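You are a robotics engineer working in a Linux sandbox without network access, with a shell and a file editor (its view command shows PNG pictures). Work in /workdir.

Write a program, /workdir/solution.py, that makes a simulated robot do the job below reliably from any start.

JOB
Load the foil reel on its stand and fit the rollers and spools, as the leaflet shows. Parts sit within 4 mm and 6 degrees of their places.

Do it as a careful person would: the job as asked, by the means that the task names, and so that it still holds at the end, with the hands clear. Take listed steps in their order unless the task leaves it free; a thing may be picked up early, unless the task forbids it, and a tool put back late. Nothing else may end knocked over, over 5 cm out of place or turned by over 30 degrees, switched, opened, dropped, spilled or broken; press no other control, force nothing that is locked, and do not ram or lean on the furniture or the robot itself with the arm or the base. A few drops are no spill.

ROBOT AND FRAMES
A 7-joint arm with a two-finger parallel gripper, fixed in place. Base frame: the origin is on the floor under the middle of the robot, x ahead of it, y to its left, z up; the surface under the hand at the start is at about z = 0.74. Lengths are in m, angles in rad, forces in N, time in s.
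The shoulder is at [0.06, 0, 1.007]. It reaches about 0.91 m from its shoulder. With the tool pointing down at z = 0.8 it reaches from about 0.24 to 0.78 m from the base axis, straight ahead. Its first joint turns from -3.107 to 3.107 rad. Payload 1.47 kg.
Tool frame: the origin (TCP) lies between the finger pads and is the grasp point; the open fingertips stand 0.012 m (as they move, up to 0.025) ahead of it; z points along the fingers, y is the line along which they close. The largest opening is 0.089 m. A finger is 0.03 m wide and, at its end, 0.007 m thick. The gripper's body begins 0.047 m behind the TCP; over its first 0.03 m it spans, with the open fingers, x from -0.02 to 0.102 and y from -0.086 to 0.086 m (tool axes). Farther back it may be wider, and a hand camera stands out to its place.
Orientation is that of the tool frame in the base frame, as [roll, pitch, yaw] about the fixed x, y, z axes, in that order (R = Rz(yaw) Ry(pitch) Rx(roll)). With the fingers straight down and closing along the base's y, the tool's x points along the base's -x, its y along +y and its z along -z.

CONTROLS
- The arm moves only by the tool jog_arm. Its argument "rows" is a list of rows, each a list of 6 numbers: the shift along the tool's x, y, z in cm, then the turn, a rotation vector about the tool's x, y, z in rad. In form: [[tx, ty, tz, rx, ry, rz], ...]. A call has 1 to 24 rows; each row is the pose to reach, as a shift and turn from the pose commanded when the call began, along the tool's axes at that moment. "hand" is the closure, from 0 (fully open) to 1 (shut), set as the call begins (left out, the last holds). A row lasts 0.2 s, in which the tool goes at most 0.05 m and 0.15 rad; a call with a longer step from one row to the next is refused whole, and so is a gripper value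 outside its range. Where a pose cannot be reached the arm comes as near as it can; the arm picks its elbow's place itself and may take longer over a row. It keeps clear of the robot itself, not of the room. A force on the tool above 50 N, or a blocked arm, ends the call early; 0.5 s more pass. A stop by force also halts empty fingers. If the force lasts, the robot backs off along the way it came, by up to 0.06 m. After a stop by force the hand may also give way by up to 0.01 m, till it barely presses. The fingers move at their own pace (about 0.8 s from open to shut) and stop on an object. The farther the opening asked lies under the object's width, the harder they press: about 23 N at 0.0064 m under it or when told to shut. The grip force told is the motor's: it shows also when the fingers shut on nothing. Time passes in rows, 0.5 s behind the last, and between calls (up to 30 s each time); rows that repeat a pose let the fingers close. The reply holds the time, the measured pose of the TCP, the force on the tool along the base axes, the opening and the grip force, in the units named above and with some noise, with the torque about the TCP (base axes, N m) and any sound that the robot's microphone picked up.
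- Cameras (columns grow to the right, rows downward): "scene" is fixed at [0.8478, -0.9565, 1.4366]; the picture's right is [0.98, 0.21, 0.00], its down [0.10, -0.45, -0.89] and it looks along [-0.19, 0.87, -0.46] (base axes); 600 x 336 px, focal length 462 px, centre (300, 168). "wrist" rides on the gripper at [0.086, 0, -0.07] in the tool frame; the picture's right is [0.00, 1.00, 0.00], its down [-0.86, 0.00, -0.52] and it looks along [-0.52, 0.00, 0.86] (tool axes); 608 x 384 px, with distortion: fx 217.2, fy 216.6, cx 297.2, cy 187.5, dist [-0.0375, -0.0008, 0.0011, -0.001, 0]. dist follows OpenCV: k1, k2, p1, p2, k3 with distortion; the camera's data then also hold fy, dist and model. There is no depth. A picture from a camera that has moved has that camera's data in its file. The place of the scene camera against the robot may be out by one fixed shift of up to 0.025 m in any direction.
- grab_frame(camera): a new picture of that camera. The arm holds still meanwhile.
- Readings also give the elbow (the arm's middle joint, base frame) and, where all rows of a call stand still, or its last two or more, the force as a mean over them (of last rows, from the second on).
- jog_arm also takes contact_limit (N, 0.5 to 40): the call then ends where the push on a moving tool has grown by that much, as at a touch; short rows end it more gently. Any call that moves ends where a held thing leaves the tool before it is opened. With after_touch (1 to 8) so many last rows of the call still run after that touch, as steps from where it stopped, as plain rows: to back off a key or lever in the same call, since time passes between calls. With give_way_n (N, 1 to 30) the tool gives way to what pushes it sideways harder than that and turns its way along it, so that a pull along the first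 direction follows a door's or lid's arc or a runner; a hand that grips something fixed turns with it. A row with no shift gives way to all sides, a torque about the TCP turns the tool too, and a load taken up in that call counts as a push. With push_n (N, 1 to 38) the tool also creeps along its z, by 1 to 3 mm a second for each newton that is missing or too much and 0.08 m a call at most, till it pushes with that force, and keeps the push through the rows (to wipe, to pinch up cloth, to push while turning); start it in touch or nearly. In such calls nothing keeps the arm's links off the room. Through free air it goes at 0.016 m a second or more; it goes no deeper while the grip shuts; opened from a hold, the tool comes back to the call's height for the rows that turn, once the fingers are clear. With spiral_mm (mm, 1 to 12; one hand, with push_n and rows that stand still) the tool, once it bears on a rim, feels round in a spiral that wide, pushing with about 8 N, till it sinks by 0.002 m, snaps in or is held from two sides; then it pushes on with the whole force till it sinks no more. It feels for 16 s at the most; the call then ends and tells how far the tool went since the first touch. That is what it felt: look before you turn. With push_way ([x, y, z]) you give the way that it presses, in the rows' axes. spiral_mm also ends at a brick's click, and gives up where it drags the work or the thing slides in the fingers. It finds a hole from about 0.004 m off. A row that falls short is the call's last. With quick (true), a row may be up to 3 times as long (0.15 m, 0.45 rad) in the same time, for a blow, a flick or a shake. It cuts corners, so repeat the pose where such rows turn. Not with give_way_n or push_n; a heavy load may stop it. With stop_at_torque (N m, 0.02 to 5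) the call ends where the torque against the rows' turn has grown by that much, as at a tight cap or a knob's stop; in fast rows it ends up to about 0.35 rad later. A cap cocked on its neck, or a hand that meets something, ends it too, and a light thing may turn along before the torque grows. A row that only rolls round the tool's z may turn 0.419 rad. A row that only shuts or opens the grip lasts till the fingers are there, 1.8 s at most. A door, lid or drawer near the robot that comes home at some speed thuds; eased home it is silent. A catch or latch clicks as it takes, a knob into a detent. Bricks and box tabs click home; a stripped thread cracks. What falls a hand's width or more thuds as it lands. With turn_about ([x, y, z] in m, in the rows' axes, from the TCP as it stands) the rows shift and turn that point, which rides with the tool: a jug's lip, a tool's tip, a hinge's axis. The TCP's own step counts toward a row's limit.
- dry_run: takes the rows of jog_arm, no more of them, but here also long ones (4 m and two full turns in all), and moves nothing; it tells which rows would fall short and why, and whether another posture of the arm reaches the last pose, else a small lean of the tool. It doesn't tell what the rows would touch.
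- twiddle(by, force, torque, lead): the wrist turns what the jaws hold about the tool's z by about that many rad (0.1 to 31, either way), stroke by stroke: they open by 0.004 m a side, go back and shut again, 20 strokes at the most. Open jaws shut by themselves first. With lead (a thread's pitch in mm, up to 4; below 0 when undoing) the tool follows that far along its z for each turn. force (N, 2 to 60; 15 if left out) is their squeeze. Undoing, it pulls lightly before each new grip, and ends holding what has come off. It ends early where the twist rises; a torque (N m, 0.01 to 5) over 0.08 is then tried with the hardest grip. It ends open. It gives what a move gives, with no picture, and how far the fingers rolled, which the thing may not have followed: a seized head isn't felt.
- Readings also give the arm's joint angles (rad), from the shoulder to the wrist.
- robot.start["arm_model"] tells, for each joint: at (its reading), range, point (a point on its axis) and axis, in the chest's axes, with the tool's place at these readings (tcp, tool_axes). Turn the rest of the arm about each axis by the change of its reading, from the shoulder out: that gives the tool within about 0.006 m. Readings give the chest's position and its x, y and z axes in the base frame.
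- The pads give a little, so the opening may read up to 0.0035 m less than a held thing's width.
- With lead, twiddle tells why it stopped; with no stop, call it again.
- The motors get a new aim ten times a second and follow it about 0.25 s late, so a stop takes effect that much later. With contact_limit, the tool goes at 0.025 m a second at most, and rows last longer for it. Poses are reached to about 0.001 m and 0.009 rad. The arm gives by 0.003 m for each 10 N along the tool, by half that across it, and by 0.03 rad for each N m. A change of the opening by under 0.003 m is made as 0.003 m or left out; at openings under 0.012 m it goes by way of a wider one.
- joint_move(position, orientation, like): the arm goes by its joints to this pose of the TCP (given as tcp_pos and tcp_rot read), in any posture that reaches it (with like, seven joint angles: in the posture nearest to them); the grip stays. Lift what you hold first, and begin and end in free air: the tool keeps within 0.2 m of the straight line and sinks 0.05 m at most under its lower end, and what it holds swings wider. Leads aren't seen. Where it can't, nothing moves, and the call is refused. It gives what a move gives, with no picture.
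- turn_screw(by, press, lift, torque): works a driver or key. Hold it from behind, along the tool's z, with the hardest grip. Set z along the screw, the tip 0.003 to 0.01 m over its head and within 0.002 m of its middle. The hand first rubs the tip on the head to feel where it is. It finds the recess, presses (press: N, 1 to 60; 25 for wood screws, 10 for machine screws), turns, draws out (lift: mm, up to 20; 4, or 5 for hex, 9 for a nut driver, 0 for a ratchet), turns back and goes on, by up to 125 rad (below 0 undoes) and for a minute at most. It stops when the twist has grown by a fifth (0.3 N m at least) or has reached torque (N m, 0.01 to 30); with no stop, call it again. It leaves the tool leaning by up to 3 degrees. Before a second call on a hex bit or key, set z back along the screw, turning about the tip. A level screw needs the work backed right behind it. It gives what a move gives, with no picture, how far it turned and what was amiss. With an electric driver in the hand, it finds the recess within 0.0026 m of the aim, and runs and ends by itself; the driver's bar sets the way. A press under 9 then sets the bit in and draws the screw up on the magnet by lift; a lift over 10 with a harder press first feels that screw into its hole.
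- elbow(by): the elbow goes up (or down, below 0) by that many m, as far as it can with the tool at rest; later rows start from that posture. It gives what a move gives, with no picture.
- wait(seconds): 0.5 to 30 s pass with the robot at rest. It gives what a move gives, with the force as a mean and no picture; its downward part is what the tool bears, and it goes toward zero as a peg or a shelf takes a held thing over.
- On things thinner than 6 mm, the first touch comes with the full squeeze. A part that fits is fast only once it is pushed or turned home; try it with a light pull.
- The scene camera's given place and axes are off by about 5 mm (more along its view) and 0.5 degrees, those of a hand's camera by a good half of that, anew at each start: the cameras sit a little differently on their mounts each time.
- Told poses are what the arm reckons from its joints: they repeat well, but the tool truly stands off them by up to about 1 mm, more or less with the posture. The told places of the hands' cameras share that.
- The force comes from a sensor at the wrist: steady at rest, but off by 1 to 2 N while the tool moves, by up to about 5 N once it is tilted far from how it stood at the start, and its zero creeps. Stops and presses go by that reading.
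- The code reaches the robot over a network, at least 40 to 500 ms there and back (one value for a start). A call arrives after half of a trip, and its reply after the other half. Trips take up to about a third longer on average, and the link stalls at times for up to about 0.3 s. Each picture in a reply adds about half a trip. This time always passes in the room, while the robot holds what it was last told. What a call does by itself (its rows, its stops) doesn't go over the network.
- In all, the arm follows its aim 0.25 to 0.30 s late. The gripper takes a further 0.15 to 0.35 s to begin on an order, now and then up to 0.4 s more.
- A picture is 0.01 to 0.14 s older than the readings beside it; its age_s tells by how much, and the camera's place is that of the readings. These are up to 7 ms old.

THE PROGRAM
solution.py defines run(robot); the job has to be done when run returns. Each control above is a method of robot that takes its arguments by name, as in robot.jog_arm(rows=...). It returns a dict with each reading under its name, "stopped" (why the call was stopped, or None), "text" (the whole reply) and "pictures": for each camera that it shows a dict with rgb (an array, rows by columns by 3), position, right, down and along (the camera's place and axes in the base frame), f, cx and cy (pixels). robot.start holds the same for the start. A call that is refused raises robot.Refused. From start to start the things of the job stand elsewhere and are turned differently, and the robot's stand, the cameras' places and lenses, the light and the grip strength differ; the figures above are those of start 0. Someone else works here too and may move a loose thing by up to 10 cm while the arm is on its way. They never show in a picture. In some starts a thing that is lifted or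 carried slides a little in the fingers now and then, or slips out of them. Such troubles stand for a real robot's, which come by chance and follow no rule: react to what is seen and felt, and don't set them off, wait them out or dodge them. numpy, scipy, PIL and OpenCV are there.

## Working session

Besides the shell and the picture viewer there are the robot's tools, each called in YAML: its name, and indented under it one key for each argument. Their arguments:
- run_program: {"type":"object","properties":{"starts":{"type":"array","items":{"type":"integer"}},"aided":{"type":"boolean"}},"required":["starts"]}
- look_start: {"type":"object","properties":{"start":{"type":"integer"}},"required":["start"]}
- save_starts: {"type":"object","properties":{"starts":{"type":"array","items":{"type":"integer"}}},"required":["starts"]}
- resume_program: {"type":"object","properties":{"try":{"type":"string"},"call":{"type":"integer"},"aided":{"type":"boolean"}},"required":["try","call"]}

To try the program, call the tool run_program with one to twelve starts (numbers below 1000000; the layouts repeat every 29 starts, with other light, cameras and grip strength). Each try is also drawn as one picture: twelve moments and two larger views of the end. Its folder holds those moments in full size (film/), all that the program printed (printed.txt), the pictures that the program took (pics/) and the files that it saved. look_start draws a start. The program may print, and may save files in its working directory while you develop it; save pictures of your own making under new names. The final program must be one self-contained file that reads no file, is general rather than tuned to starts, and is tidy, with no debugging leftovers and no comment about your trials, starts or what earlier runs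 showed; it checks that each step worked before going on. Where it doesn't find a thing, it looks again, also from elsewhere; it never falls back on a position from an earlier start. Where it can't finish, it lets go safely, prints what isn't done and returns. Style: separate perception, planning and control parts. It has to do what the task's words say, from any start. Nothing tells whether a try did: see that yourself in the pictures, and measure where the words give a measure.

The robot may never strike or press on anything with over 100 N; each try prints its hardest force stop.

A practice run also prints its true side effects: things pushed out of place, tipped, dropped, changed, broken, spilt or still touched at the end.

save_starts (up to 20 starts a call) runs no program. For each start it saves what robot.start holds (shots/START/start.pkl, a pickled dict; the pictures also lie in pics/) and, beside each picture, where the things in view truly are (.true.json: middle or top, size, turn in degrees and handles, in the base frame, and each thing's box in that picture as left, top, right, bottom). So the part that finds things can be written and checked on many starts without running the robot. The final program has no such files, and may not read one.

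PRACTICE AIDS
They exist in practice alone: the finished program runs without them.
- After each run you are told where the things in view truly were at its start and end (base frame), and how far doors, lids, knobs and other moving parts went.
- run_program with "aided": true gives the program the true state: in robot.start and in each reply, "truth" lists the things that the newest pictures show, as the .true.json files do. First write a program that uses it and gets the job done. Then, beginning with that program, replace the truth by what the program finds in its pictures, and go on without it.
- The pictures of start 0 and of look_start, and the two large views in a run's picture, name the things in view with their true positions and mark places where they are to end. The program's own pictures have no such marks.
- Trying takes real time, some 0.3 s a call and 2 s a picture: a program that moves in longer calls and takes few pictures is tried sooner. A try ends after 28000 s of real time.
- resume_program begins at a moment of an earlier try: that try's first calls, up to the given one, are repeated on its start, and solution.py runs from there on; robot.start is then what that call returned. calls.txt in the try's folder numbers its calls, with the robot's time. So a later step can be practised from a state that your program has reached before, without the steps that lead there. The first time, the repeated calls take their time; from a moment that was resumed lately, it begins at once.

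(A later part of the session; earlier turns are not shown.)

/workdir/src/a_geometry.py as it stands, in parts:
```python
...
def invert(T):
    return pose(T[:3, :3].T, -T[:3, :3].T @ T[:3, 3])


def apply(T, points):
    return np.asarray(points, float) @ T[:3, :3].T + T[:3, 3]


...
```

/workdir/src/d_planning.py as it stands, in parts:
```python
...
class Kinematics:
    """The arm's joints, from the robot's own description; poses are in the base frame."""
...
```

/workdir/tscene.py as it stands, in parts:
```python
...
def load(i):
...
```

```bash
cd /workdir && cat src/c_perception.py
```

```text
# =============================================================================
# Perception
# =============================================================================

GAMMA = 1.7
BOARD_TINT = np.array([0.07, -0.25, 4.85])

# Tints are (log red/green, log blue/green, log green) less those of the board: (usual value, spread).
TINTS = {"board": ((0, 0, 0), (0.08, 0.08, 0.6)), "stand": ((-0.44, 0.29, -0.5), (0.13, 0.13, 0.9)),
         CORK: ((0.33, -0.42, -0.5), (0.08, 0.16, 0.7)), CONE: ((0.95, 0.0, -0.8), (0.25, 0.3, 1.2)),
         REEL: ((-0.13, 0.19, -0.1), (0.12, 0.07, 1.2)), COLLAR: ((0.2, -1.15, -0.5), (0.15, 0.35, 1.0)),
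         PIN: ((0.14, -1.1, -0.1), (0.12, 0.35, 0.5)), ROLLER: ((-0.09, 0.2, -1.1), (0.13, 0.12, 0.45)),
         SPOOL: ((-0.04, 0.12, 0.2), (0.07, 0.05, 0.35))}


class View:
    """A picture with its camera; for the wrist camera also the hand that shows in it."""

    def __init__(self, picture, tool=None, opening=MAX_OPENING):
        rgb = picture["rgb"].astype(np.float32)
        self.light = cv2.GaussianBlur((rgb / 255) ** GAMMA, (0, 0), 0.6)
        self.tint = np.log(cv2.GaussianBlur(rgb, (0, 0), 0.8) + 2) @ np.float32([[1, 0, 0], [-1, -1, 1], [0, 1, 0]])
        self.size = np.array(rgb.shape[1::-1])
        left, _, right = np.linalg.svd(np.column_stack([picture["right"], picture["down"], picture["along"]]))
        self.told = pose(left @ right, 1000 * np.array(picture["position"]))
        self.focal = np.array([picture["f"], picture.get("fy", picture["f"])])
        self.centre = np.array([picture["cx"], picture["cy"]]) - 0.5
        self.lens = np.array(picture.get("dist", np.zeros(5)), float)
        self.told_tool = tool
        self.hand = [] if tool is None else finger_solids(opening) + [HOUSING]
        self.camera, self.tool, self.board = self.told, tool, np.eye(4)

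    def place(self, board, mount):
        """Takes the board to stand at this pose, and the camera to sit off its told place by mount."""
        self.board = board
        self.camera = invert(board) @ self.told @ mount
        self.tool = None if self.told_tool is None else invert(board) @ self.told_tool

    @property
    def eye(self):
        return self.camera[:3, 3]

    def project(self, points):
        local = (points - self.eye) @ self.camera[:3, :3]
        x, y = (local[..., k] / np.maximum(local[..., 2], 0.5) for k in (0, 1))
        k1, k2, p1, p2, k3 = self.lens
        r2 = np.minimum(x * x + y * y, 6)
        gain = 1 + r2 * (k1 + r2 * (k2 + r2 * k3))
        xy = np.clip(x * y, -3, 3)
        bent = np.stack([x * gain + 2 * p1 * xy + p2 * (r2 + 2 * np.minimum(x * x, 6)),
                         y * gain + 2 * p2 * xy + p1 * (r2 + 2 * np.minimum(y * y, 6))], -1)
        return np.clip(bent * self.focal + self.centre, -3000, 3000)

    def inside(self, pixels, margin=4):
        return np.all((pixels > margin) & (pixels < self.size - 1 - margin), -1)

    def ground(self, pixels, height):
        """Where the pixels' rays meet the level plane at that height."""
        flat = cv2.undistortPoints(((np.reshape(pixels, (-1, 1, 2)) - self.centre) / self.focal), np.eye(3), self.lens)
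        rays = np.column_stack([flat[:, 0], np.ones(len(flat))]) @ self.camera[:3, :3].T
        return self.eye + rays * (height - self.eye[2]) / np.minimum(rays[:, 2:], -1e-3)

    def shows(self, points, hiders, hand_margin=1.5):
        """Which of the points lie in the picture with neither a hider nor the hand in front."""
        clear = self.inside(self.project(points))
        if not clear.any():
            return clear
        middle = points[clear].mean(0)
        span, way = np.linalg.norm(points[clear] - middle, axis=1).max(), middle - self.eye
        for solid in hiders:
            nearest = self.eye + way * np.clip((solid.middle - self.eye) @ way / (way @ way), 0, 1)
            if np.linalg.norm(solid.middle - nearest) < solid.reach + span:
                clear[clear] = ~solid.hides(self.eye, points[clear])
        for solid in self.hand:
            back = invert(self.tool)
            clear[clear] = ~solid.hides(apply(back, self.eye), apply(back, points[clear]), -hand_margin)
        return clear

    def outline(self, solids, hiders, hand_margin=1.5):
        """Points and tangents on the visible edges of the solids, a few pixels apart."""
        pieces = [solid.edges(self.eye, max(np.linalg.norm(solid.middle - self.eye) / 90, solid.reach / 40))
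                  for solid in solids]
        points, tangents = (np.vstack(column) for column in zip(*pieces))
        clear = np.abs(np.sum(tangents * unit(points - self.eye), 1)) < 0.97
        clear[clear] = self.shows(points[clear], hiders, hand_margin)
        return points[clear], tangents[clear]

    def scan(self, points, tangents, reach):
        """For each edge point: how far its image moves across the edge per mm of shift,
        and how steeply the picture changes at every half pixel across the edge, out to the reach."""
        pixels = self.project(points)
        slopes = np.stack([self.project(points + 0.01 * axis) - pixels for axis in np.eye(3)], -1) / 0.01
        along = unit(np.einsum("nij,nj->ni", slopes, tangents))
        across = along[:, ::-1] * [1, -1]
        lines = (pixels[:, None] + np.arange(-reach - 1, reach + 1.01, 0.5)[:, None] * across[:, None]).astype(np.float32)
        profile = sum(cv2.remap(self.light, lines + side * along[:, None].astype(np.float32), None, cv2.INTER_CUBIC,
                                borderMode=cv2.BORDER_REPLICATE) for side in (-1, 0, 1)) / 3
        level = np.maximum(profile.mean(1, keepdims=True), 1e-3)
        rise = np.linalg.norm((profile[:, 2:] - profile[:, :-2]) * 255 / GAMMA * level ** (1 / GAMMA - 1), axis=2)
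        return np.einsum("ni,nij->nj", across, slopes), rise

    def match(self, points, tangents, reach):
        """For each edge point: its slopes, by how many pixels the picture's edge lies off it, and how distinct that is."""
        if not len(points):
            return np.zeros((0, 3)), np.zeros(0), np.zeros(0)
        slopes, rise = self.scan(points, tangents, reach)
        steps = np.arange(-reach, reach + 0.01, 0.5)
        peaks = (rise[:, 1:-1] > rise[:, :-2]) & (rise[:, 1:-1] >= rise[:, 2:])
        appeal = peaks * np.minimum(rise[:, 1:-1], 25) * np.exp(-(steps / reach) ** 2)
        row, best = np.arange(len(points)), appeal.argmax(1)
        before, top, after = (rise[row, best + k] for k in range(3))
        offsets = steps[best] + np.clip(0.25 * (before - after) / np.minimum(before - 2 * top + after, -1e-6), -1, 1)
        return slopes, offsets, np.clip((top - 2) / 8, 0, 1) * (appeal.max(1) > 0) * self.inside(self.project(points), 2)

    def best_shift(self, points, tangents, shifts, reach):
        """Of the shifts, the one that puts most of the edge points on edges in the picture."""
        if not len(points):
            return np.zeros(3)
        slopes, rise = self.scan(points, tangents, reach)
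        ridge = np.clip(rise - ndimage.uniform_filter1d(rise, 13, axis=1), 0, 6)
        cells = np.clip(np.round(2 * (shifts @ slopes.T + reach) + 1), 0, rise.shape[1] - 1).astype(int)
        return shifts[ridge[np.arange(len(points)), cells].sum(1).argmax()]

    def agreement(self, points, tangents, slack=0.7):
        """The share of the edge points that the picture bears out."""
        _, offsets, distinct = self.match(points, tangents, max(2, round(2 * slack)))
        return float(np.sum(distinct * np.exp(-0.5 * (offsets / slack) ** 2)) / (len(points) + 3))

    def cover(self, solids, at=None, margin=0):
        """The pixels that the solids cover."""
        mask = np.zeros(self.size[::-1], np.uint8)
        for hull in (hull for solid in solids for hull in solid.hulls()):
            hull = hull if at is None else apply(at, hull)
            if np.all((hull - self.eye) @ self.camera[:3, 2] > 1):
                cv2.fillConvexPoly(mask, cv2.convexHull(np.round(8 * self.project(hull)).astype(np.int32)), 1, shift=3)
        return cv2.dilate(mask, np.ones((2 * margin + 1,) * 2, np.uint8)) > 0

    def likeness(self, name, white=BOARD_TINT):
        """How much each pixel has the named tint, from 0 to 1."""
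        usual, spread = TINTS[name]
        return np.exp(-0.5 * np.sum(((self.tint - white - usual) / spread) ** 2, -1)).astype(np.float32)


def twist_rows(points, slopes, pivot):
    """How the edges' images move when the points shift and turn along the pivot frame's axes."""
    return np.hstack([slopes @ pivot[:3, :3], np.cross(points - pivot[:3, 3], slopes) @ pivot[:3, :3]])


def robust_step(rows, offsets, weights, spreads, so_far, reach):
    """The step that best explains the offsets, with outliers played down and the total held to its spreads."""
    step, firmness = np.zeros(len(spreads)), 1 / np.square(spreads)
    for _ in range(5):
        trust = weights / (1 + ((offsets - rows @ step) / max(0.45, reach / 4)) ** 2) ** 2
        step = np.linalg.solve(rows.T @ (trust[:, None] * rows) + np.diag(firmness),
                               rows.T @ (trust * offsets) - firmness * so_far)
    return step


def spreads_of(shifts, degrees):
    return np.maximum(np.r_[np.broadcast_to(shifts, 3), rad(np.broadcast_to(degrees, 3))], 1e-6)


def fit_part(views, kind, guess, pivot, spreads, hiders, reaches=(5, 3, 2, 1.5), hand_margin=1.5):
    """The pose near the guess at which the part's edges fit the views, and how well they then agree."""
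    def outlines(at):
        solid = kind.solid(at)
        return [view.outline([solid], hiders + [solid], hand_margin) for view in views]

    moved, at = np.zeros(6), guess
    for reach in reaches:
        seen = outlines(at)
        matches = [view.match(*edges, reach) for view, edges in zip(views, seen)]
        slopes, offsets, distinct = (np.concatenate(column) for column in zip(*matches))
        rows = twist_rows(np.vstack([points for points, _ in seen]), slopes, pivot @ shift(moved[:3]))
        moved += robust_step(rows, offsets, distinct, spreads, moved, reach)
        at = pivot @ nudge(moved) @ invert(pivot) @ guess
    seen = outlines(at)
    counts = [len(points) + 1e-3 for points, _ in seen]
    return at, float(np.average([view.agreement(*edges) for view, edges in zip(views, seen)], weights=counts))


def level_pivot(at):
    """A frame in the middle of a resting part with z up and x along the part."""
    return frame(at[:3, 3], Z, at[:3, 2])


def support_height(point):
    return PLATE_Z if STAND[0].distance(point * [1, 1, 0] + Z) < 0 else 0.0 if BOARD.distance(point * [1, 1, 0] - Z) < 0 else TABLE_Z


def board_template():
    """Points that tell the board's pose by their tints: (tint, points, weight)."""
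    def grid(xs, ys, z):
        return np.array([(x, y, z) for x in xs for y in ys], float)

    rim = [grid((-150, 112), range(-100, 130, 30), 0), grid(range(-120, 90, 30), (-128, 150), 0)]
    cones = [apply(part.cradle, grid((-20, 0, 20), (-20, 0, 20), 0)) for part in job_parts() if part.kind is CONE]
    edges = [grid(range(-420, 440, 60), (-y, y), z) for y, z in ((160, 0), (195, TABLE_Z))]
    return [("stand", np.vstack([grid(range(-120, 90, 25), range(-100, 130, 25), PLATE_Z),
                                 grid([-122], (60, 80, 100), 70), grid([-122], (65, 95), 105)]), 2.0),
            ("stand", np.vstack(rim), -1.0), (CONE, np.vstack(cones), 0.7),
            (ROLLER, grid(range(-370, -280, 20), (-54, -119), 11), 0.3),
            ("board", edges[0], 0.7), ("board", edges[1], -0.7)]


def guess_boards(view):
    """Likely poses of the board in the base frame, from the tints in one view: (score, pose), best first."""
    view.place(np.eye(4), np.eye(4))
    template = board_template()
    free = ~view.cover(view.hand, view.tool, 2)
    maps = {name: cv2.GaussianBlur(np.sqrt(view.likeness(name)) * free, (0, 0), 1.5) for name, _, _ in template}

    def best_of(places, middle, shifts, turns):
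        poses = np.array([shift(middle + (dx, dy, 0)) @ turn(rad(yaw) * Z) @ places
                          for dx in shifts for dy in shifts for yaw in turns])
        scores = 0
        for name, points, weight in template:
            pixels = view.project(points @ poses[:, :3, :3].transpose(0, 2, 1) + poses[:, None, :3, 3])
            u, v = np.moveaxis(np.clip(np.round(pixels), 0, view.size - 1).astype(int), -1, 0)
            scores = scores + weight * np.mean((maps[name][v, u] - 0.3) * view.inside(pixels, 0) * free[v, u], 1)
        return scores.max(), poses[scores.argmax()]

    count, _, stats, centres = cv2.connectedComponentsWithStats((maps["stand"] > 0.55).astype(np.uint8))
    guesses = []
    for blob in sorted(range(1, count), key=lambda k: -stats[k, cv2.CC_STAT_AREA])[:3]:
        middle = view.ground(centres[blob], BOARD_LEVEL + 30)[0] - 30 * Z
        score, board = best_of(np.eye(4), middle, range(-75, 76, 25), range(0, 360, 8))
        for size in (8, 3):
            score, board = best_of(pose(board[:3, :3]), board[:3, 3], size * np.arange(-3, 4), size / 5 * np.arange(-3, 4))
        guesses.append((score, board))
    return sorted(guesses, key=lambda guess: -guess[0])


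class Scene:
    """What is known of the board, the camera's mount and the parts, and how views add to it."""

    SURE, PLAIN = 0.42, 0.7  # the agreement from which a fit is believed, and from which no other is sought

    def __init__(self):
        self.board, self.mount = np.eye(4), np.eye(4)
        self.white = BOARD_TINT
        self.parts = job_parts()
        self.refuted = []  # spots where a close look did not show what was expected

    def solids(self, without=None):
        known = [part.solid() for part in self.parts if part.pose is not None and part is not without]
        return STAND + HOLDERS + CRADLES + known

    def align(self, views, board_spreads, mount_spreads, stages, held=(), astray=0):
        """Fits the stand's edges in the views: by the board's pose, the mount and an error of each view.

        Each stage gives the reach of the search for edges in pixels, and the spread of a view's error in mm;
        astray is how many mm the stand may at first show off its place.
        """
        moved = np.zeros((len(views) + 2, 6))
        board, mount = self.board, self.mount

        def outline(k):
            self.board, self.mount = board @ nudge(moved[0]), mount @ nudge(moved[1])
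            camera = views[k].told @ self.mount
            views[k].place(camera @ nudge(-moved[k + 2]) @ invert(camera) @ self.board, self.mount)
            hiders = self.solids() + [kind.solid(views[k].tool @ hold) for kind, hold in held]
            return views[k].outline(STAND + HOLDERS + [BOARD_RIM], hiders)

        for k, view in enumerate(views if astray else ()):
            shifts = astray * np.array(list(itertools.product(*[np.linspace(-1, 1, count) for count in (29, 29, 5)])))
            edges, axes = outline(k), view.camera[:3, :3]
            moved[k + 2, :3] = -view.best_shift(*edges, shifts * [1, 1, 0.6] @ axes.T, 2 * astray) @ axes
        for reach, slack in stages:
            blocks = []
            for k, view in enumerate(views):
                points, tangents = outline(k)
                slopes, offsets, distinct = view.match(points, tangents, reach)
                rows = np.zeros((len(points),) + moved.shape)
                rows[:, 0] = twist_rows(points, slopes, np.eye(4))
                rows[:, 1] = rows[:, k + 2] = -twist_rows(points, slopes, view.camera)
                doubt = np.where(points[:, 2] < -1, 0.2, 1)  # the board's rim is bevelled
                blocks.append((rows.reshape(len(points), moved.size), offsets, distinct * doubt))
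            rows, offsets, weights = (np.concatenate(column) for column in zip(*blocks))
            spreads = np.concatenate([board_spreads, mount_spreads] + [spreads_of(slack, 0.1 + slack / 30)] * len(views))
            moved += robust_step(rows, offsets, weights, spreads, moved.ravel(), reach).reshape(-1, 6)
        return [view.agreement(*outline(k)) for k, view in enumerate(views)]

    def find_board(self, view):
        """Finds the board in a view from above; tells whether the stand's edges bear it out."""
        stages = [(reach, 0) for reach in (9, 7, 5, 4, 3, 2, 2)]
        for _, self.board in guess_boards(view):
            if self.align([view], spreads_of(20, (0.3, 0.3, 3)), spreads_of(0, 0), stages)[0] > 0.5:
                return True
        return False

    def calibrate(self, views):
        """Finds the camera's mount, the board's pose and the board's tint; tells whether the views agree on them."""
        stages = [(4, 4), (4, 3), (3, 2), (3, 1), (2, 0.5), (2, 0.5), (1.5, 0.5)]
        for astray in (20, 10, 10, 14):
            agreements = self.align(views, spreads_of(10, (0.15, 0.15, 2)), spreads_of(4, 0.5), stages, astray=astray)
            if astray < 20 and min(agreements) > 0.6:
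                break
        spots = np.array([(x, y, 0.1) for x in range(-420, 421, 20) for y in range(-160, 161, 20)])
        pixels = [np.round(view.project(spots[view.shows(spots, self.solids(), 6)])).astype(int) for view in views]
        self.white = np.median(np.vstack([view.tint[p[:, 1], p[:, 0]] for view, p in zip(views, pixels)]), 0)
        return np.mean(agreements) > 0.5

    def register(self, view, held=()):
        """Settles where a new view was taken from, as far as the stand shows in it."""
        self.align([view], spreads_of(0, 0), spreads_of(0, 0), [(3, 0.5), (2, 0.5), (1.5, 0.5)], held)
        return view

    def in_sight(self, part, at, view):
        """The share of the part's edges, of those that it does not hide itself, that the view would show."""
        solid = part.kind.solid(at)
        points, _ = solid.edges(view.eye, 3)
        return view.shows(points[~solid.hides(view.eye, points)], self.solids(part)).mean()

    def tinted(self, kind, at, view):
        """How much of the part's tint the view shows where the part would be."""
        points = apply(at, kind.tinted.surface(max(2, kind.radius / 6)))
        pixels = np.round(view.project(points[view.shows(points, [])])).astype(int)
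        usual, spread = TINTS[kind]
        off = (view.tint[pixels[:, 1], pixels[:, 0]] - self.white - usual) / spread
        return np.sum(np.sum(off ** 2, 1) < 5) / (len(pixels) + 1)

    def check(self, part, guess, views, spreads, least=SURE):
        """The part's pose near the guess if the views bear it out, else None."""
        views = [view for view in views if self.in_sight(part, guess, view) > 0.3]
        if views:
            at, agreement = fit_part(views, part.kind, guess, level_pivot(guess), spreads, self.solids(part))
            if agreement > least and max(self.tinted(part.kind, at, view) for view in views) > 0.2:
                return at
        return None

    def on_its_way(self, part, views):
        """The part's pose if the views show it anywhere on the run to its seat, else None."""
        for before in np.arange(0, part.run - 10, 6):
            at = self.check(part, shift(-before * part.way) @ part.seat, views, spreads_of(3, 3), self.PLAIN - 0.12)
            if at is not None:
                return at
        return None

    def blobs(self, part, view):
        """Patches of the part's tint that no known thing accounts for, the largest first."""
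        mask = view.likeness(part.kind, self.white) > 0.2
        mask &= ~view.cover(view.hand, view.tool, 3) & ~view.cover([s for s in self.solids(part) if s is not STAND[0]], margin=1)
        mask = cv2.morphologyEx(mask.astype(np.uint8), cv2.MORPH_OPEN, np.ones((2, 2), np.uint8))
        mask = cv2.morphologyEx(mask, cv2.MORPH_CLOSE, np.ones((5, 5), np.uint8))
        count, labels, stats, centres = cv2.connectedComponentsWithStats(mask)
        found = []
        for k in range(1, count):
            spot = view.ground(centres[k], part.kind.radius)[0]
            usual = part.kind.face * (view.focal[0] / np.linalg.norm(spot - view.eye)) ** 2
            size = stats[k, cv2.CC_STAT_AREA] / usual
            if 0.15 < size < 6 and np.all(np.abs(spot[:2] - SEARCH_MIDDLE) < SEARCH_HALF):
                found.append((abs(np.log(size)), labels == k, centres[k]))
        return [entry[1:] for entry in sorted(found, key=lambda entry: entry[0])[:4]]

    def resting_guesses(self, part, view, blob, centre):
        """Ways in which the part could lie to make that patch: (merit, pose), best first."""
        kind, guesses = part.kind, []
        for tilt, height in kind.rests:
            for yaw in rad(np.arange(0, 180 if kind.reversible else 360, 10)) if tilt % 180 else [0]:
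                at = turn(yaw * Z) @ turn(rad(tilt) * Y)
                offset = at[:3, :3] @ kind.tinted.middle
                floor = support_height(view.ground(centre, height)[0])
                at[:3, 3] = view.ground(centre, floor + height + offset[2])[0] - offset
                cover, solid = view.cover([kind.tinted], at), kind.solid(at)
                overlap = np.count_nonzero(cover & blob) / np.count_nonzero(cover | blob)
                points, tangents = solid.edges(view.eye, max(1.5, kind.radius / 8))
                clear = ~solid.hides(view.eye, points)
                guesses.append((overlap + view.agreement(points[clear], tangents[clear], 1.5), at))
        return sorted(guesses, key=lambda guess: -guess[0])

    def search(self, part, views):
        """The part's pose, wherever it shows in the views; None if it does not."""
        best, most = None, self.SURE
        hiders = self.solids(part) + [BOARD]
        for view in views:
            for blob, centre in self.blobs(part, view):
                for _, guess in self.resting_guesses(part, view, blob, centre)[:5]:
                    at, _ = fit_part([view], part.kind, guess, level_pivot(guess), spreads_of((8, 8, 1), (2, 3, 10)), hiders)
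                    seen = [other for other in views if other is view or self.in_sight(part, at, other) > 0.4]
                    spreads = spreads_of((8, 8, 4), (2, 10, 10)) if len(seen) > 1 else spreads_of((8, 8, 1), (2, 3, 10))
                    at, agreement = fit_part(seen, part.kind, at, level_pivot(at), spreads, hiders, (6, 4, 3, 2, 1.5))
                    merit = agreement + 0.03 * len(seen)
                    merit -= 0.15 * sum(np.linalg.norm(at[:3, 3] - spot) < 15 for spot in self.refuted)
                    if merit > most and self.tinted(part.kind, at, view) > 0.3:
                        best, most = at, merit
                if most > self.PLAIN:
                    return best
        return best

    def fit_held(self, part, hold, view):
        """The part's pose in the hand, near the supposed one; None if the view does not bear it out.

        One view tells little about distance, so that is kept as supposed unless the part has plainly slid.
        """
        guess = view.tool @ hold
        grip = apply(guess, np.clip(apply(invert(hold), [0, 0, 10])[2], -part.kind.half_length, part.kind.half_length) * Z)
        closing = view.tool[:3, 1]
        across = np.cross(closing, guess[:3, 3] - view.eye)
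        pivot = frame(grip, np.cross(across, closing), across)

        def fit(start, depth):
            spreads = spreads_of((3, 1.5, depth), (2, 4, 2)) if part.kind is REEL else spreads_of((3, 0.4, depth), (1, 4, 1))
            return fit_part([view], part.kind, start, pivot, spreads, self.solids(part), (6, 4, 3, 2, 1.5), 0)

        (kept, firm), (at, agreement) = fit(guess, 0.1), fit(guess, 3)
        if agreement < self.SURE + 0.12:
            starts = [pivot @ shift(x, 0, z) @ turn(rad(lean) * Y) @ invert(pivot) @ guess
                      for x, z, lean in itertools.product((-12, -6, 0, 6, 12), (-6, 0, 6), (-24, -12, 0, 12, 24))]
            at, agreement = max((fit(start, 3) for start in starts), key=lambda result: result[1])
        slide = np.abs(apply(invert(pivot) @ at @ invert(guess), grip))
        note("fit_held", firm=firm, loose=agreement, slide=apply(invert(pivot) @ at @ invert(guess), grip))
        if slide[0] < 2.5 and slide[2] < 4.5 and firm > max(self.SURE, agreement - 0.15):
            at = kept
        return invert(view.tool) @ at if agreement > self.SURE else None
```

```bash
cd /workdir && cat dev.py show.py tplan.py ex3.py ex_lib.py; ls runs
```

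```text
# ---- development hooks (not part of the final program)
import pickle as _pk, time as _tm
np.set_printoptions(precision=2, suppress=True, linewidth=200)
_N = [0]
def _six(T): return np.r_[T[:3, 3], np.degrees(turn_vector(T))]
def note(what, **kw):
    print("   ", what, *(f"{k}={_six(v) if getattr(v,'shape',0)==(4,4) else np.round(v,2) if isinstance(v,(float,np.ndarray)) else v}" for k, v in kw.items()), flush=True)
def _wrap(cls, name, after):
    old = getattr(cls, name)
    def new(self, *a, **k):
        t = _tm.process_time(); r = old(self, *a, **k); after(self, r, _tm.process_time() - t, *a, **k); return r
    setattr(cls, name, new)
def _view(self, opening=None):
    picture = self.robot.grab_frame(camera="wrist")["pictures"]["wrist"]
    _N[0] += 1; op = self.opening if opening is None else opening
    _pk.dump((picture, self.tool, op), open(f"v{_N[0]:03d}.pkl", "wb")); print(f"  view {_N[0]} t={self.reading['time']:.0f}")
    return View(picture, self.tool, op)
Arm.view = _view
def _stop(self, r, t, *a, **k):
    if self.reading["stopped"]: print("    STOP", self.reading["stopped"][:70], self.reading["ft_force"])
_wrap(Arm, "jog", _stop)
def _sw(self, r, t, goal, joints):
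    _stop(self, r, t)
    if np.abs(self.joints - joints).max() > 0.1 or np.abs(self.tool - goal).max() > 2.5: print("    swing", joints, self.joints, _six(invert(goal) @ self.tool))
_wrap(Arm, "swing", _sw)
_wrap(Arm, "set_opening", lambda s, r, t, o: print(f"    opening {o:.1f} -> {s.opening:.1f} F={s.reading['grasp_force']}"))
_wrap(Scene, "calibrate", lambda s, r, t, v: (note("calibrate", agree=r, mount=s.mount, board=s.board, white=s.white), _pk.dump((s.board, s.mount, s.white), open("cal.pkl", "wb"))))
_wrap(Scene, "register", lambda s, r, t, *a: note("register", d=invert(r.tool) @ invert(s.board) @ r.told_tool))
def _p(T): return None if T is None else np.r_[T[:3, 3], T[:3, 2]]
_wrap(Scene, "check", lambda s, r, t, part, g, *a: note("check " + part.kind.name, at=_p(r), d=None if r is None else r[:3, 3] - g[:3, 3], agree=_A[0]))
_wrap(Scene, "search", lambda s, r, t, part, *a: note("search " + part.kind.name, at=_p(r), t=t))
_wrap(Scene, "fit_held", lambda s, r, t, part, hold, v: note("held", d=None if r is None else np.r_[r[:3, 3] - hold[:3, 3], np.degrees(np.cross(hold[:3, 2], r[:3, 2]))], agree=_A[0], t=t))
_A = [0.0]; _fp = fit_part
def fit_part(*a, **k):
    r = _fp(*a, **k); _A[0] = r[1]; return r
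def _plan(s, r, t, part, *a):
    if a: return
    print(f"== {part.kind.name} {t:.1f}s", "NONE" if r is None else f"G{r[0].cost:.1f} {_p(r[0].hold)} take z{r[1].tool[:3,2]} x{r[1].tool[:3,0]} c{r[1].cost:.1f} leave z{r[2].tool[:3,2]} x{r[2].tool[:3,0]} c{r[2].cost:.1f}", flush=True)
_wrap(Planner, "plan", _plan); _wrap(Planner, "relocation", _plan)
_wrap(Job, "pick", lambda s, r, t, *a: note("gripped", opening=s.arm.opening, force=np.array(s.arm.reading["ft_force"]), q=s.arm.joints))
_wrap(Job, "confirm", lambda s, r, t, p: note("confirm", errors=None if p.pose is None else np.array(p.errors(p.pose)), seated=p.seated))
_wrap(Job, "inspect", lambda s, r, t: [note("final " + p.kind.name, errors=None if p.pose is None else np.array(p.errors(p.pose))) for p in s.scene.parts])

class _Count:
    def __init__(self, robot, n=0): self._r, self.n, self.start, self.Refused = robot, n, robot.start, robot.Refused
    def __getattr__(self, name):
        f = getattr(self._r, name)
        def call(**k):
            self.n += 1; return f(**k)
        return call
def _dump(job):
    s = job.scene
    _pk.dump(dict(board=s.board, mount=s.mount, white=s.white, now=job.board, kin=job.planner.kinematics.__dict__, n=job.robot.n, views=_N[0],
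                  parts=[{k: v for k, v in p.__dict__.items() if k != "kind"} for p in s.parts]), open(f"state{job.robot.n:03d}.pkl", "wb"))
def _restore(robot, path):
    d = _pk.load(open(path, "rb")); old = Kinematics.__init__
    Kinematics.__init__ = lambda self, start: self.__dict__.update(d["kin"])
    job = Job(_Count(robot, d["n"])); Kinematics.__init__ = old; s = job.scene
    s.board, s.mount, s.white, job.board, _N[0] = d["board"], d["mount"], d["white"], d["now"], d["views"]
    for p, q in zip(s.parts, d["parts"]): p.__dict__.update({k: q[k] for k in q if k in ("pose", "lost_at")})
    _pk.dump((s.board, s.mount, s.white), open("cal.pkl", "wb"))
    job.survey = lambda: None
    return job
_fit = Job.attempt
def _fit2(self, part):
    print(f"-- call {self.robot.n} t={self.arm.reading['time']:.0f}: {part.kind.name}", flush=True); _dump(self); return _fit(self, part)
Job.attempt = _fit2
def _job(robot):
    if robot.start["time"] > 1: return _restore(robot, open("/workdir/resume.txt").read().strip())
    return Job(_Count(robot))
def run(robot):
    _job(robot).run()
# show.py run out scale cols view[:x0,y0,x1,y1]...  draws the model over saved views
from tscene import *
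def loadv(run,n,sc):
    pic,tool,op=pickle.load(open(f'{run}/v{n:03d}.pkl','rb')); v=View(pic,tool,op); v.rgb=pic['rgb']; return v
def scene_of(run):
    sc=Scene(); sc.board,sc.mount,sc.white=pickle.load(open(f'{run}/cal.pkl','rb'))
    for p in sc.parts: p.pose=p.cradle
    return sc
def draw(v,solids,hiders,box_=(0,0,608,384),sc=1,margin=1.5):
    x0,y0,x1,y1=box_
    im=cv2.resize((255*(v.rgb[y0:y1,x0:x1,::-1]/255.)**.8).astype(np.uint8),None,fx=sc,fy=sc,interpolation=cv2.INTER_CUBIC)
    if solids:
        P,T=v.outline(solids,hiders,margin)
        for u in v.project(P): cv2.circle(im,(int((u[0]-x0+.5)*sc),int((u[1]-y0+.5)*sc)),0 if sc<3 else 1,(0,255,0),-1)
    return im
def sheet(ims,cols,out='v/a.png'):
    h=max(i.shape[0] for i in ims); w=max(i.shape[1] for i in ims)
    ims=[np.pad(i,((0,h-i.shape[0]),(0,w-i.shape[1]),(0,0))) for i in ims]
    while len(ims)%cols: ims.append(np.zeros_like(ims[0]))
    cv2.imwrite(out,np.vstack([np.hstack(ims[k:k+cols]) for k in range(0,len(ims),cols)]))
if __name__=='__main__':
    run=sys.argv[1]; sc=scene_of(run); ims=[]
    for n in sys.argv[3:]:
        v=loadv(run,int(n),sc); sc.register(v); ims.append(draw(v,STAND+HOLDERS+[p.solid() for p in sc.parts if p.pose is not None],sc.solids()))
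    sheet(ims,int(sys.argv[2]))
from tscene import *
def desc(m): 
    z=m.tool[:3,2]; x=m.tool[:3,0]
    return f"z{z.round(2).tolist()} x{x.round(1).tolist()} q{m.joints[[1,3,4,5,6]].round(1).tolist()} c{m.cost:.1f} g{m.gape:.0f}"
V='-v' in sys.argv
for i in map(int,[a for a in sys.argv[1:] if a!='-v']):
    st,ts,th=load(i); sc=Scene(); sc.board=ts.board; sc.parts=ts.parts
    P=Planner(Kinematics(st),sc); s=f'layout {i}:'; t0=time.time()
    here=Move(invert(sc.board)@tool_pose(st),np.array(st['joint angles']))
    def go(m,cloud,room,name):
        global here,s
        if m is None: s+=f' [{name} NOPOSE]'; return
        r=P.route(here,m,cloud,room)
        if r is None: s+=f' [{name} NOROUTE]'
        elif V: print('    route',name,round(np.linalg.norm(r[0].tool[:3,3]-here.tool[:3,3])),len(r[1]),round(np.linalg.norm(r[2].tool[:3,3]-m.tool[:3,3])))
        here=m
    def off(m,d):
        T=shift(d)@m.tool; return Move(T,P.kinematics.track(P.in_base([T]),[m.joints])[0][0])
    room=P.room()
    for tg,az,el,d in [((-20,10,30),180,45,220),((-20,10,30),270,80,220),((-20,10,30),0,50,220),((-20,10,30),90,50,230),((290,10,0),30,70,270),((330,10,0),200,65,270)]:
        w=np.array([np.cos(rad(el))*np.cos(rad(az)),np.cos(rad(el))*np.sin(rad(az)),-np.sin(rad(el))])
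        m=P.lookout(np.array(tg,float),w,d,here.joints,hand_cloud(89),room)
        if V and m: m.gape=0; print('  look',desc(m),(m.tool@P.kinematics.camera)[:3,2].round(2),m.tool[:3,3].round())
        go(m,hand_cloud(89),room,'look')
    for p in sc.parts:
        if p.pose is None: p.pose=p.seat; continue
        for rep in range(2):
            t=time.time(); r=P.plan(p); rel=r is None; n=p.kind.name[-6:]
            if rel: r=P.relocation(p)
            if V or rel: print(' ',i,n,'RELOC' if rel else '',f'{time.time()-t:.1f}s', 'NONE' if r is None else f'G{r[0].cost:.1f} {r[0].hold[:3,3].round().tolist()}{r[0].hold[:3,2].round(1).tolist()} | {desc(r[1])} | {desc(r[2])}',flush=True)
            if r is None: s+=f' {n}:NONE'; break
            g,a,b=r; s+=f' {n[-3:]}:{g.cost+a.cost+b.cost:.1f}'
            go(off(a,-P.STAND_OFF*a.tool[:3,2]),hand_cloud(a.gape),P.room(),n+' to')
            here=off(a,P.LIFT*Z); go(off(b,P.LIFT*Z if rel else -p.run*p.way),np.vstack([hand_cloud(g.width),apply(g.hold,p.kind.cloud)]),P.room(p),n+' carry')
            here=off(b,-P.STAND_OFF*b.tool[:3,2]); p.pose=b.tool@g.hold
            if not rel: break
    print(s,f'{time.time()-t0:.0f}s',flush=True)

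def wall(skew, deep):
    out = []; kind = REEL
    for camera, inner in itertools.product((-1, 1), (-1, 1)):
        a = rad(skew)
        half_chord = PAD_HALF / np.cos(a) + deep * np.tan(a) / 2
        level = np.sqrt(kind.bore ** 2 - half_chord ** 2)
        width = kind.radius - level
        pointing = np.array([np.sin(a) * camera, 0, -np.cos(a)])
        tip = np.array([camera * (half_chord - PAD_HALF * np.cos(a)), level + width / 2, kind.half_length - deep - PAD_HALF * np.sin(a)])
        tool = frame(tip - tip_ahead(width) * pointing, pointing, -camera * inner * np.cross(Y, pointing))
        out.append(Grasp(invert(tool), width, 1, overhung=True))
    return out
def run(robot):
    job = _job(robot); part = job.scene.parts[2]; P = job.planner
    for skew, deep in ((40, 4), (35, 6), (30, 8), (25, 12)):
        plan = P.transfer(part, wall(skew, deep), part.pose, [shift(20 * X) @ part.seat, shift(20 * X) @ part.seat @ turn(np.pi * X)], 100 * X, P.room(part))
        print(skew, deep, plan is not None)
        if plan is None: continue
        grasp, take, leave = plan
        job.arm.set_opening(take.gape)
        job.travel(job.near(take, -P.STAND_OFF * take.tool[:3, 2]))
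        seen = job.scene.check(part, part.pose, [job.look()], spreads_of((4, 4, 0.7), (0.5, 1, 6)))
        tool, part.pose = seen @ invert(part.pose) @ take.tool, seen
        job.glide(shift(-P.STAND_OFF * tool[:3, 2]) @ tool)
        job.glide(tool, 3.0, contact_limit=6)
        print("open", job.arm.feel(), _six(invert(tool) @ job.tool))
        job.arm.set_opening(0); print("shut", job.arm.feel(), job.arm.opening, grasp.width)
        job.held = (part, grasp); at = job.tool; was, part.pose = part.pose, None
        job.glide(shift(25 * Z) @ at, 5)
        for k in range(2):
            print("up", job.arm.feel(), job.arm.opening)
            v = job.look(); g = v.tool @ grasp.hold
            r, a = fit_part([v], REEL, g, frame(v.tool[:3, 3], Z, X), spreads_of(3, 8), job.scene.solids(), (12, 9, 6, 4, 3, 2, 1.5), 0)
            print("   reel", _p(r), _p(g), a)
            if k == 0:
                for d in (40 * Z, 40 * Z - 30 * Y, 25 * Z): job.glide(shift(d) @ at, 30)
                job.arm.reading = robot.wait(seconds=10)
        job.glide(shift(1 * Z) @ at, 2, contact_limit=5); job.let_go(take.gape); part.pose = was
import numpy as np, cv2, pickle, json
from scipy.spatial.transform import Rotation as Rot
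def rpy(r): return Rot.from_euler('xyz', r).as_matrix()
def unit(v): v=np.asarray(v,float); return v/np.linalg.norm(v)
class Arm:
    def __init__(s, robot):
        s.r=robot; s.last=robot.start
        s.p=np.array(s.last['tcp_pos']); s.R=rpy(s.last['tcp_rot']); s.n=0
    def sync(s):
        s.p=np.array(s.last['tcp_pos']); s.R=rpy(s.last['tcp_rot'])
    def go(s,p,R=None,step=0.04,rstep=0.14,hold=0,**kw):
        R=s.R if R is None else R; p=np.asarray(p,float)
        rv=Rot.from_matrix(s.R.T@R).as_rotvec(); d=p-s.p
        n=max(1,int(np.ceil(max(np.linalg.norm(d)/step,np.linalg.norm(rv)/rstep))))
        poses=[(s.p+d*k/n, s.R@Rot.from_rotvec(rv*k/n).as_matrix()) for k in range(1,n+1)]
        poses+=[poses[-1]]*hold
        while poses:
            ch,poses=poses[:24],poses[24:]
            rows=[[*(100*s.R.T@(q-s.p)).tolist(),*Rot.from_matrix(s.R.T@Q).as_rotvec().tolist()] for q,Q in ch]
            s.last=s.r.jog_arm(rows=rows,**kw)
            if s.last['stopped']:
                print('STOP',s.last['text']); s.sync(); return False
            s.p,s.R=ch[-1]
        return True
    def pic(s,name,cam='wrist'):
        g=s.r.grab_frame(camera=cam)
        pickle.dump(g,open(f'{name}.pkl','wb'))
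        cv2.imwrite(f'{name}.png',g['pictures'][cam]['rgb'][...,::-1])
        return g
CAM_P=np.array([0.086,0,-0.07]); CAM_R=np.array([[0,1,0],[-0.8556,0,-0.5176],[-0.5176,0,0.8556]]).T
def look_pose(target,az,el,dist):
    """camera at dist from target, looking along azimuth az (base), down by el; upside-down picture"""
    al=np.array([np.cos(el)*np.cos(az),np.cos(el)*np.sin(az),-np.sin(el)])
    right=np.array([-np.sin(az),np.cos(az),0]); down=np.cross(al,right)
    R=np.column_stack([right,down,al])@CAM_R.T
    u,_,vt=np.linalg.svd(R); R=u@vt
    return np.asarray(target)-al*dist-R@CAM_P, R
def board_from_truth(truth):
    b=[t for t in truth if 'cork' in t['name']][0]
    y=np.radians(b['yaw']-90); R=Rot.from_euler('z',y).as_matrix()
    o=np.array([*b['centre'][:2],0])+R@np.array([.1858,.1025,0])
    return o,R,y
class Kin:
    def __init__(s,start):
        m=start['arm_model']; C=np.array(start['chest axes'],float); c=np.array(start['chest position'])
        s.q0=np.array(m['at']); s.lim=np.array(m['range'])
        s.pt=np.array(m['point'])@C+c; s.ax=np.array(m['axis'])@C; s.ax/=np.linalg.norm(s.ax,axis=1)[:,None]
        s.tcp=np.array(m['tcp'])@C+c; s.R0=rpy(start['tcp_rot'])
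    def fk(s,q):
        R=np.eye(3); t=np.zeros(3); P=[];A=[]
        Rs=Rot.from_rotvec(s.ax*(np.asarray(q)-s.q0)[:,None]).as_matrix()
        for i in range(7):
            P.append(R@s.pt[i]+t); A.append(R@s.ax[i])
            t=t+R@(s.pt[i]-Rs[i]@s.pt[i]); R=R@Rs[i]
        return R@s.tcp+t,R@s.R0,np.array(P),np.array(A)
    def ik(s,p,R,q):
        q=np.array(q,float)
        for it in range(200):
            t,Q,P,A=s.fk(q)
            e=np.r_[p-t,0.3*Rot.from_matrix(R@Q.T).as_rotvec()]
            J=np.vstack([np.cross(A,t-P).T,0.3*A.T])
            Ji=J.T@np.linalg.inv(J@J.T+1e-4*np.eye(6))
            g=np.zeros(7); g[2]=-q[2]*0.3
            dq=Ji@e+(np.eye(7)-Ji@J)@g*(it<150)
            dq*=min(1,0.3/np.abs(dq).max())
            q=np.clip(q+dq,s.lim[:,0]+.05,s.lim[:,1]-.05)
            if np.abs(dq).max()<1e-4: break
        return q,np.linalg.norm(e)
    def natural(s,p,R):
        q1=np.arctan2(p[1],p[0]-0.06); az=np.arctan2(R[1,1],R[0,1])-np.pi/2
        q7=(q1-az-np.pi+np.pi)%(2*np.pi)-np.pi
        return s.ik(p,R,[q1,0,0,1.8,0,1.3,np.clip(q7,-2.9,2.9)])
def jm(a,kin,p,R):
    q,e=kin.natural(p,R)
    a.last=a.r.joint_move(position=list(map(float,p)),orientation=Rot.from_matrix(R).as_euler('xyz').tolist(),like=q.tolist())
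    a.sync(); print('jm',q.round(2),round(e,4),a.last['joint angles'],a.last['stopped'])
002_start1
004_start3
005_start3
006_start3
007_start3
008_start3
009_start3
010_start3
011_start3
012_start0
012_start2
012_start4
012_start7
```

View /workdir/start0/pics/000_scene.png

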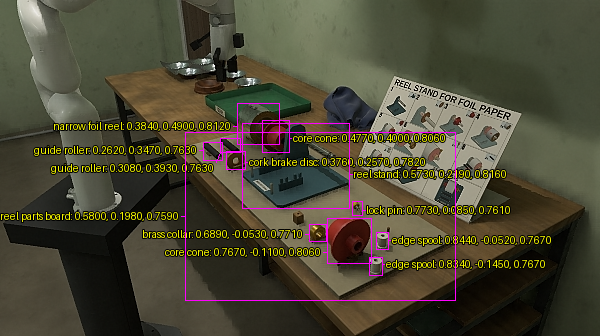

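```bash
cd /workdir && ls runs/012_start0 | head -70 | tr '\n' ' '; echo; grep -n -A22 "foil reel" runs/012_start0/printed.txt | sed -n '/-- call/,$p' | head -40 | cut -c1-220; echo; grep -n -A14 -- "-- call.*cork" runs/012_start4/printed.txt | head -24 | cut -c1-200; echo;  grep -A25 -- "-- call.*reel" runs/012_start7/printed.txt | head -22 | cut -c1-200
```

```text
cal.pkl calls.txt film film.png pics printed.txt solution.py state013.pkl state045.pkl state073.pkl state087.pkl state106.pkl state147.pkl state164.pkl state181.pkl state218.pkl state222.pkl v001.pkl v002.pkl v003.pkl v004.pkl v005.pkl v006.pkl v007.pkl v008.pkl v009.pkl v010.pkl v011.pkl v012.pkl v013.pkl v014.pkl v015.pkl v016.pkl v017.pkl v018.pkl v019.pkl v020.pkl v021.pkl v022.pkl v023.pkl v024.pkl v025.pkl v026.pkl v027.pkl v028.pkl v029.pkl v030.pkl v031.pkl v032.pkl v033.pkl v034.pkl v035.pkl v036.pkl v037.pkl v038.pkl v039.pkl v040.pkl v041.pkl v042.pkl v043.pkl v044.pkl v045.pkl v046.pkl v047.pkl v048.pkl v049.pkl v050.pkl v051.pkl v052.pkl v053.pkl 
21--- call 13 t=31: cork brake disc
22-== cork brake disc 0.9s G1.6 [12.    0.   10.83 -1.    0.    0.  ] take z[-0.01  0.   -1.  ] x[-1.    0.    0.01] c0.0 leave z[ 0. -0. -1.] x[-1. -0. -0.] c0.4
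23-    opening 76.0 -> 76.0 F=0.0
24-  view 7 t=40
25-    register d=[-0.39 -0.13 -0.3   0.06 -0.02  0.06]
26-    check cork brake disc at=[-186.25 -101.7    30.02    1.      0.      0.  ] d=[0.26 0.19 0.09] agree=0.69
27-    opening 0.0 -> 59.7 F=23.0
28-    gripped opening=59.7 force=[0.5 0.1 0.5] q=[ 0.57  0.12  0.08  2.47 -0.04  0.56 -1.67]
29-  view 8 t=60
30-    register d=[ 0.24  0.14 -0.28 -0.   -0.05 -0.02]
31-    fit_held firm=0.76 loose=0.76 slide=[-0.36 -0.13 -0.21]
32-    held d=[-0.25 -0.12 -0.29  0.    0.51  0.09] agree=0.76 t=0.06
33-    insert left=190.01 free=True push=[-0.21 -0.07 -0.1 ] beside=[ 0.   -0.02 -0.1 ]
34-    insert left=175.66 free=True push=[-0.42 -0.28  0.  ] beside=[ 0.    0.18 -0.59]
35-    insert left=162.37 free=True push=[ 0.35 -0.21 -0.4 ] beside=[0.   0.17 0.21]
--
74:-- call 73 t=186: foil reel
75:== foil reel 2.0s G0.8 [ 35.24 -43.99  33.13  -0.77   0.    -0.64] take z[-0.64  0.77 -0.  ] x[-0.77 -0.64 -0.  ] c1.1 leave z[-0.64  0.75 -0.13] x[-0.77 -0.63  0.11] c3.4
76-    opening 48.0 -> 48.0 F=0.1
77-  view 14 t=201
78-    register d=[-0.   -0.03 -0.01  0.   -0.    0.  ]
79:    check foil reel at=[-344.61   66.57   59.84    1.     -0.     -0.  ] d=[ 0.78 -1.03 -0.48] agree=0.67
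80-    opening 0.0 -> 29.6 F=22.8
81-    gripped opening=29.6 force=[1.4 0.2 3. ] q=[0.48 0.55 0.1  2.28 2.2  1.35 1.8 ]
82-    STOP stopped in row 6: the held thing left the tool; the commanded pose is  [0.6, 0.3, 0.0]
83:foil reel: it slipped out of the fingers
84:-- call 87 t=217: foil reel
85-  view 15 t=223
86-    register d=[-0.24 -0.33  0.14  0.03 -0.01  0.06]
87-  view 16 t=226
88-    register d=[ 0.28  0.45 -0.14 -0.09  0.01 -0.04]
89:    check foil reel at=None d=None agree=0.67
90:    check foil reel at=None d=None agree=0.67
91:    check foil reel at=None d=None agree=0.67
92:    check foil reel at=None d=None agree=0.67
93:    check foil reel at=None d=None agree=0.67
94:    check foil reel at=None d=None agree=0.67
95:    check foil reel at=None d=None agree=0.67
96:    check foil reel at=None d=None agree=0.67
97:    check foil reel at=None d=None agree=0.67

22:-- call 13 t=30: cork brake disc
23-== cork brake disc 1.0s G1.6 [-12.     0.    10.83  -1.     0.     0.  ] take z[-0.  0. -1.] x[-1.  0.  0.] c0.0 leave z[-0.  0. -1.] x[ 1. -0. -0.] c0.4
24-    opening 76.0 -> 76.0 F=0.0
25-  view 7 t=39
26-    register d=[-0.17 -0.08 -0.15 -0.02 -0.03  0.02]
27-    check cork brake disc at=[-185.94 -101.84   29.94    1.     -0.      0.01] d=[ 0.35  0.08 -0.09] agree=0.65
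28-    opening 0.0 -> 59.6 F=27.5
29-    gripped opening=59.6 force=[ 0.1  0.2 -0.1] q=[ 0.82 -0.03  0.02  2.66 -0.01  0.51 -1.5 ]
30-    STOP the held thing left the tool; the commanded pose is now the measured o [0.9, -0.8, 0.6]
31-    swing [0.3  0.5  0.   1.46 0.   1.18 1.08] [ 0.66  0.12 -0.04  2.11 -0.02  0.92 -0.38] [-200.13   64.09   38.14   -0.99    0.44 -102.76]
32-cork brake disc: it slipped out of the fingers
33:-- call 26 t=55: cork brake disc
34-  view 8 t=58
35-    register d=[-0.49 -0.11 -0.03  0.03 -0.01  0.03]
36-  view 9 t=60
37-    register d=[-0.42  0.34 -0.19 -0.07 -0.06 -0.04]
38-    check cork brake disc at=None d=None agree=0.09
39-    check cork brake disc at=None d=None agree=0.07
40-    check cork brake disc at=None d=None agree=0.12
41-    check cork brake disc at=None d=None agree=0.12
42-    check cork brake disc at=None d=None agree=0.12
43-    check cork brake disc at=None d=None agree=0.1
44-    check cork brake disc at=None d=None agree=0.09
45-    check cork brake disc at=None d=None agree=0.1

-- call 74 t=186: foil reel
== foil reel 1.0s G0.5 [ 29.57 -45.75  44.79  -0.64   0.    -0.77] take z[-0.77  0.64  0.  ] x[-0.64 -0.77  0.  ] c1.1 leave z[-0.77  0.63 -0.11] x[-0.64 -0.75  0.13] c2.9
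    opening 44.5 -> 44.8 F=0.0
  view 13 t=199
    register d=[ 0.   -0.01 -0.    0.   -0.    0.  ]
    check foil reel at=[-344.24   66.63   58.69    1.      0.     -0.  ] d=[ 0.66 -1.1  -1.79] agree=0.73
    opening 0.0 -> 27.5 F=28.1
    gripped opening=27.5 force=[-1.7  0.5  4.9] q=[0.67 0.67 0.1  2.02 2.17 1.26 1.9 ]
  view 14 t=219
    register d=[-0.2  -0.25 -0.23  0.05 -0.02 -0.02]
    fit_held firm=0.26 loose=0.36 slide=[-5.85  0.38 -4.1 ]
    held d=None agree=0.13 t=3.28
foil reel: it does not show in the hand as it should
    STOP stopped in row 13: the force on the tool changed by as much as was ask [-1.7, 1.4, 0.5]
    opening 38.5 -> 38.9 F=0.6
-- call 95 t=231: foil reel
== foil reel 1.4s G0.4 [-28.93  45.46  42.69   0.64  -0.    -0.77] take z[-0.77  0.6  -0.22] x[ 0.64  0.72 -0.26] c4.4 leave z[-0.77  0.63 -0.11] x[ 0.64  0.75 -0.13] c3.4
    opening 45.1 -> 45.2 F=0.7
    swing [-0.1   1.4   0.    0.46  1.29  1.71 -0.06] [-0.14  1.4   0.18  0.47  1.12  1.67 -0.04] [-0.56 -0.99  0.03  0.02 -0.09 -0.06]
  view 15 t=241
    register d=[-0.06  0.06 -0.04 -0.01 -0.01  0.01]
    check foil reel at=None d=None agree=0.13
```

```bash
cd /workdir && cat tscene.py; head -5 runs/012_start0/calls.txt | cut -c1-200; python - <<'E'
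import sys
sys.argv=['x']
from tscene import *
for i in range(29):
    st,ts,th=load(i); k=Kinematics(st)
    print(i, apply(invert(ts.board),k.shoulder).round(), end=' | ')
E
```

```text
import sys,pickle,json,time,os
for f in ('a_geometry','b_models','c_perception','d_planning'):
    if os.path.exists(f'src/{f}.py'): exec(compile(open(f'src/{f}.py').read(),f'src/{f}.py','exec'))
def things(i):
    th=[]
    for c in ('scene','wrist'):
        for t in json.load(open(f'shots/{i}/pics/000_{c}.true.json'))['things']:
            if not any(u['name']==t['name'] and u['centre']==t['centre'] for u in th): th.append(t)
    return th
def true_board(th):
    b=[t for t in th if 'cork' in t['name']][0]
    R=turn(rad(b['yaw']-90)*Z)
    return shift(1000*np.array(b['centre']))@R@shift(186.2,101.8,-30)
class TS: pass
def load(i):
    th=things(i); st=pickle.load(open(f'shots/{i}/start.pkl','rb'))
    sc=TS(); sc.board=true_board(th); sc.parts=job_parts(); Bi=invert(sc.board)
    for p in sc.parts: p.pose=p.cradle
    sp=[p for p in sc.parts if p.kind is SPOOL]
    for t in th:
        c=1000*np.array(t['centre']); y=rad(t['yaw']+90); d=np.array([np.cos(y),np.sin(y),0])
        if 'spool' in t['name'] and sp: sp.pop(0).pose=Bi@frame(c,Z if t['tilt']<45 or t['tilt']>135 else d,Z)
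        if 'pin' in t['name']:
            tl=rad(t['tilt']); sc.parts[5].pose=Bi@frame(c,d*np.sin(tl)-Z*np.cos(tl),Z)
    return st,sc,th
1 6.0 s joint_move
2 6.3 s grab_frame
3 8.7 s joint_move
4 8.9 s grab_frame
5 12.0 s joint_move
0 [-228. -507.  255.] | 1 [ -78. -607.  255.] | 2 [-228. -457.  255.] | 3 [ -28. -458.  255.] | 4 [-178. -458.  255.] | 5 [ -78. -608.  255.] | 6 [-128. -508.  255.] | 7 [-128. -558.  255.] | 8 [-128. -558.  255.] | 9 [-128. -457.  255.] | 10 [ -78. -607.  255.] | 11 [-128. -507.  255.] | 12 [-127. -558.  255.] | 13 [-128. -507.  255.] | 14 [-128. -507.  255.] | 15 [-128. -558.  255.] | 16 [-178. -508.  255.] | 17 [ -77. -508.  255.] | 18 [ -78. -457.  255.] | 19 [ -78. -558.  255.] | 20 [ -77. -508.  255.] | 21 [-178. -608.  255.] | 22 [ -77. -508.  255.] | 23 [-228. -457.  255.] | 24 [-178. -557.  255.] | 25 [-128. -457.  255.] | 26 [-127. -458.  255.] | 27 [ -78. -457.  255.] | 28 [ -78. -558.  255.] | 
```

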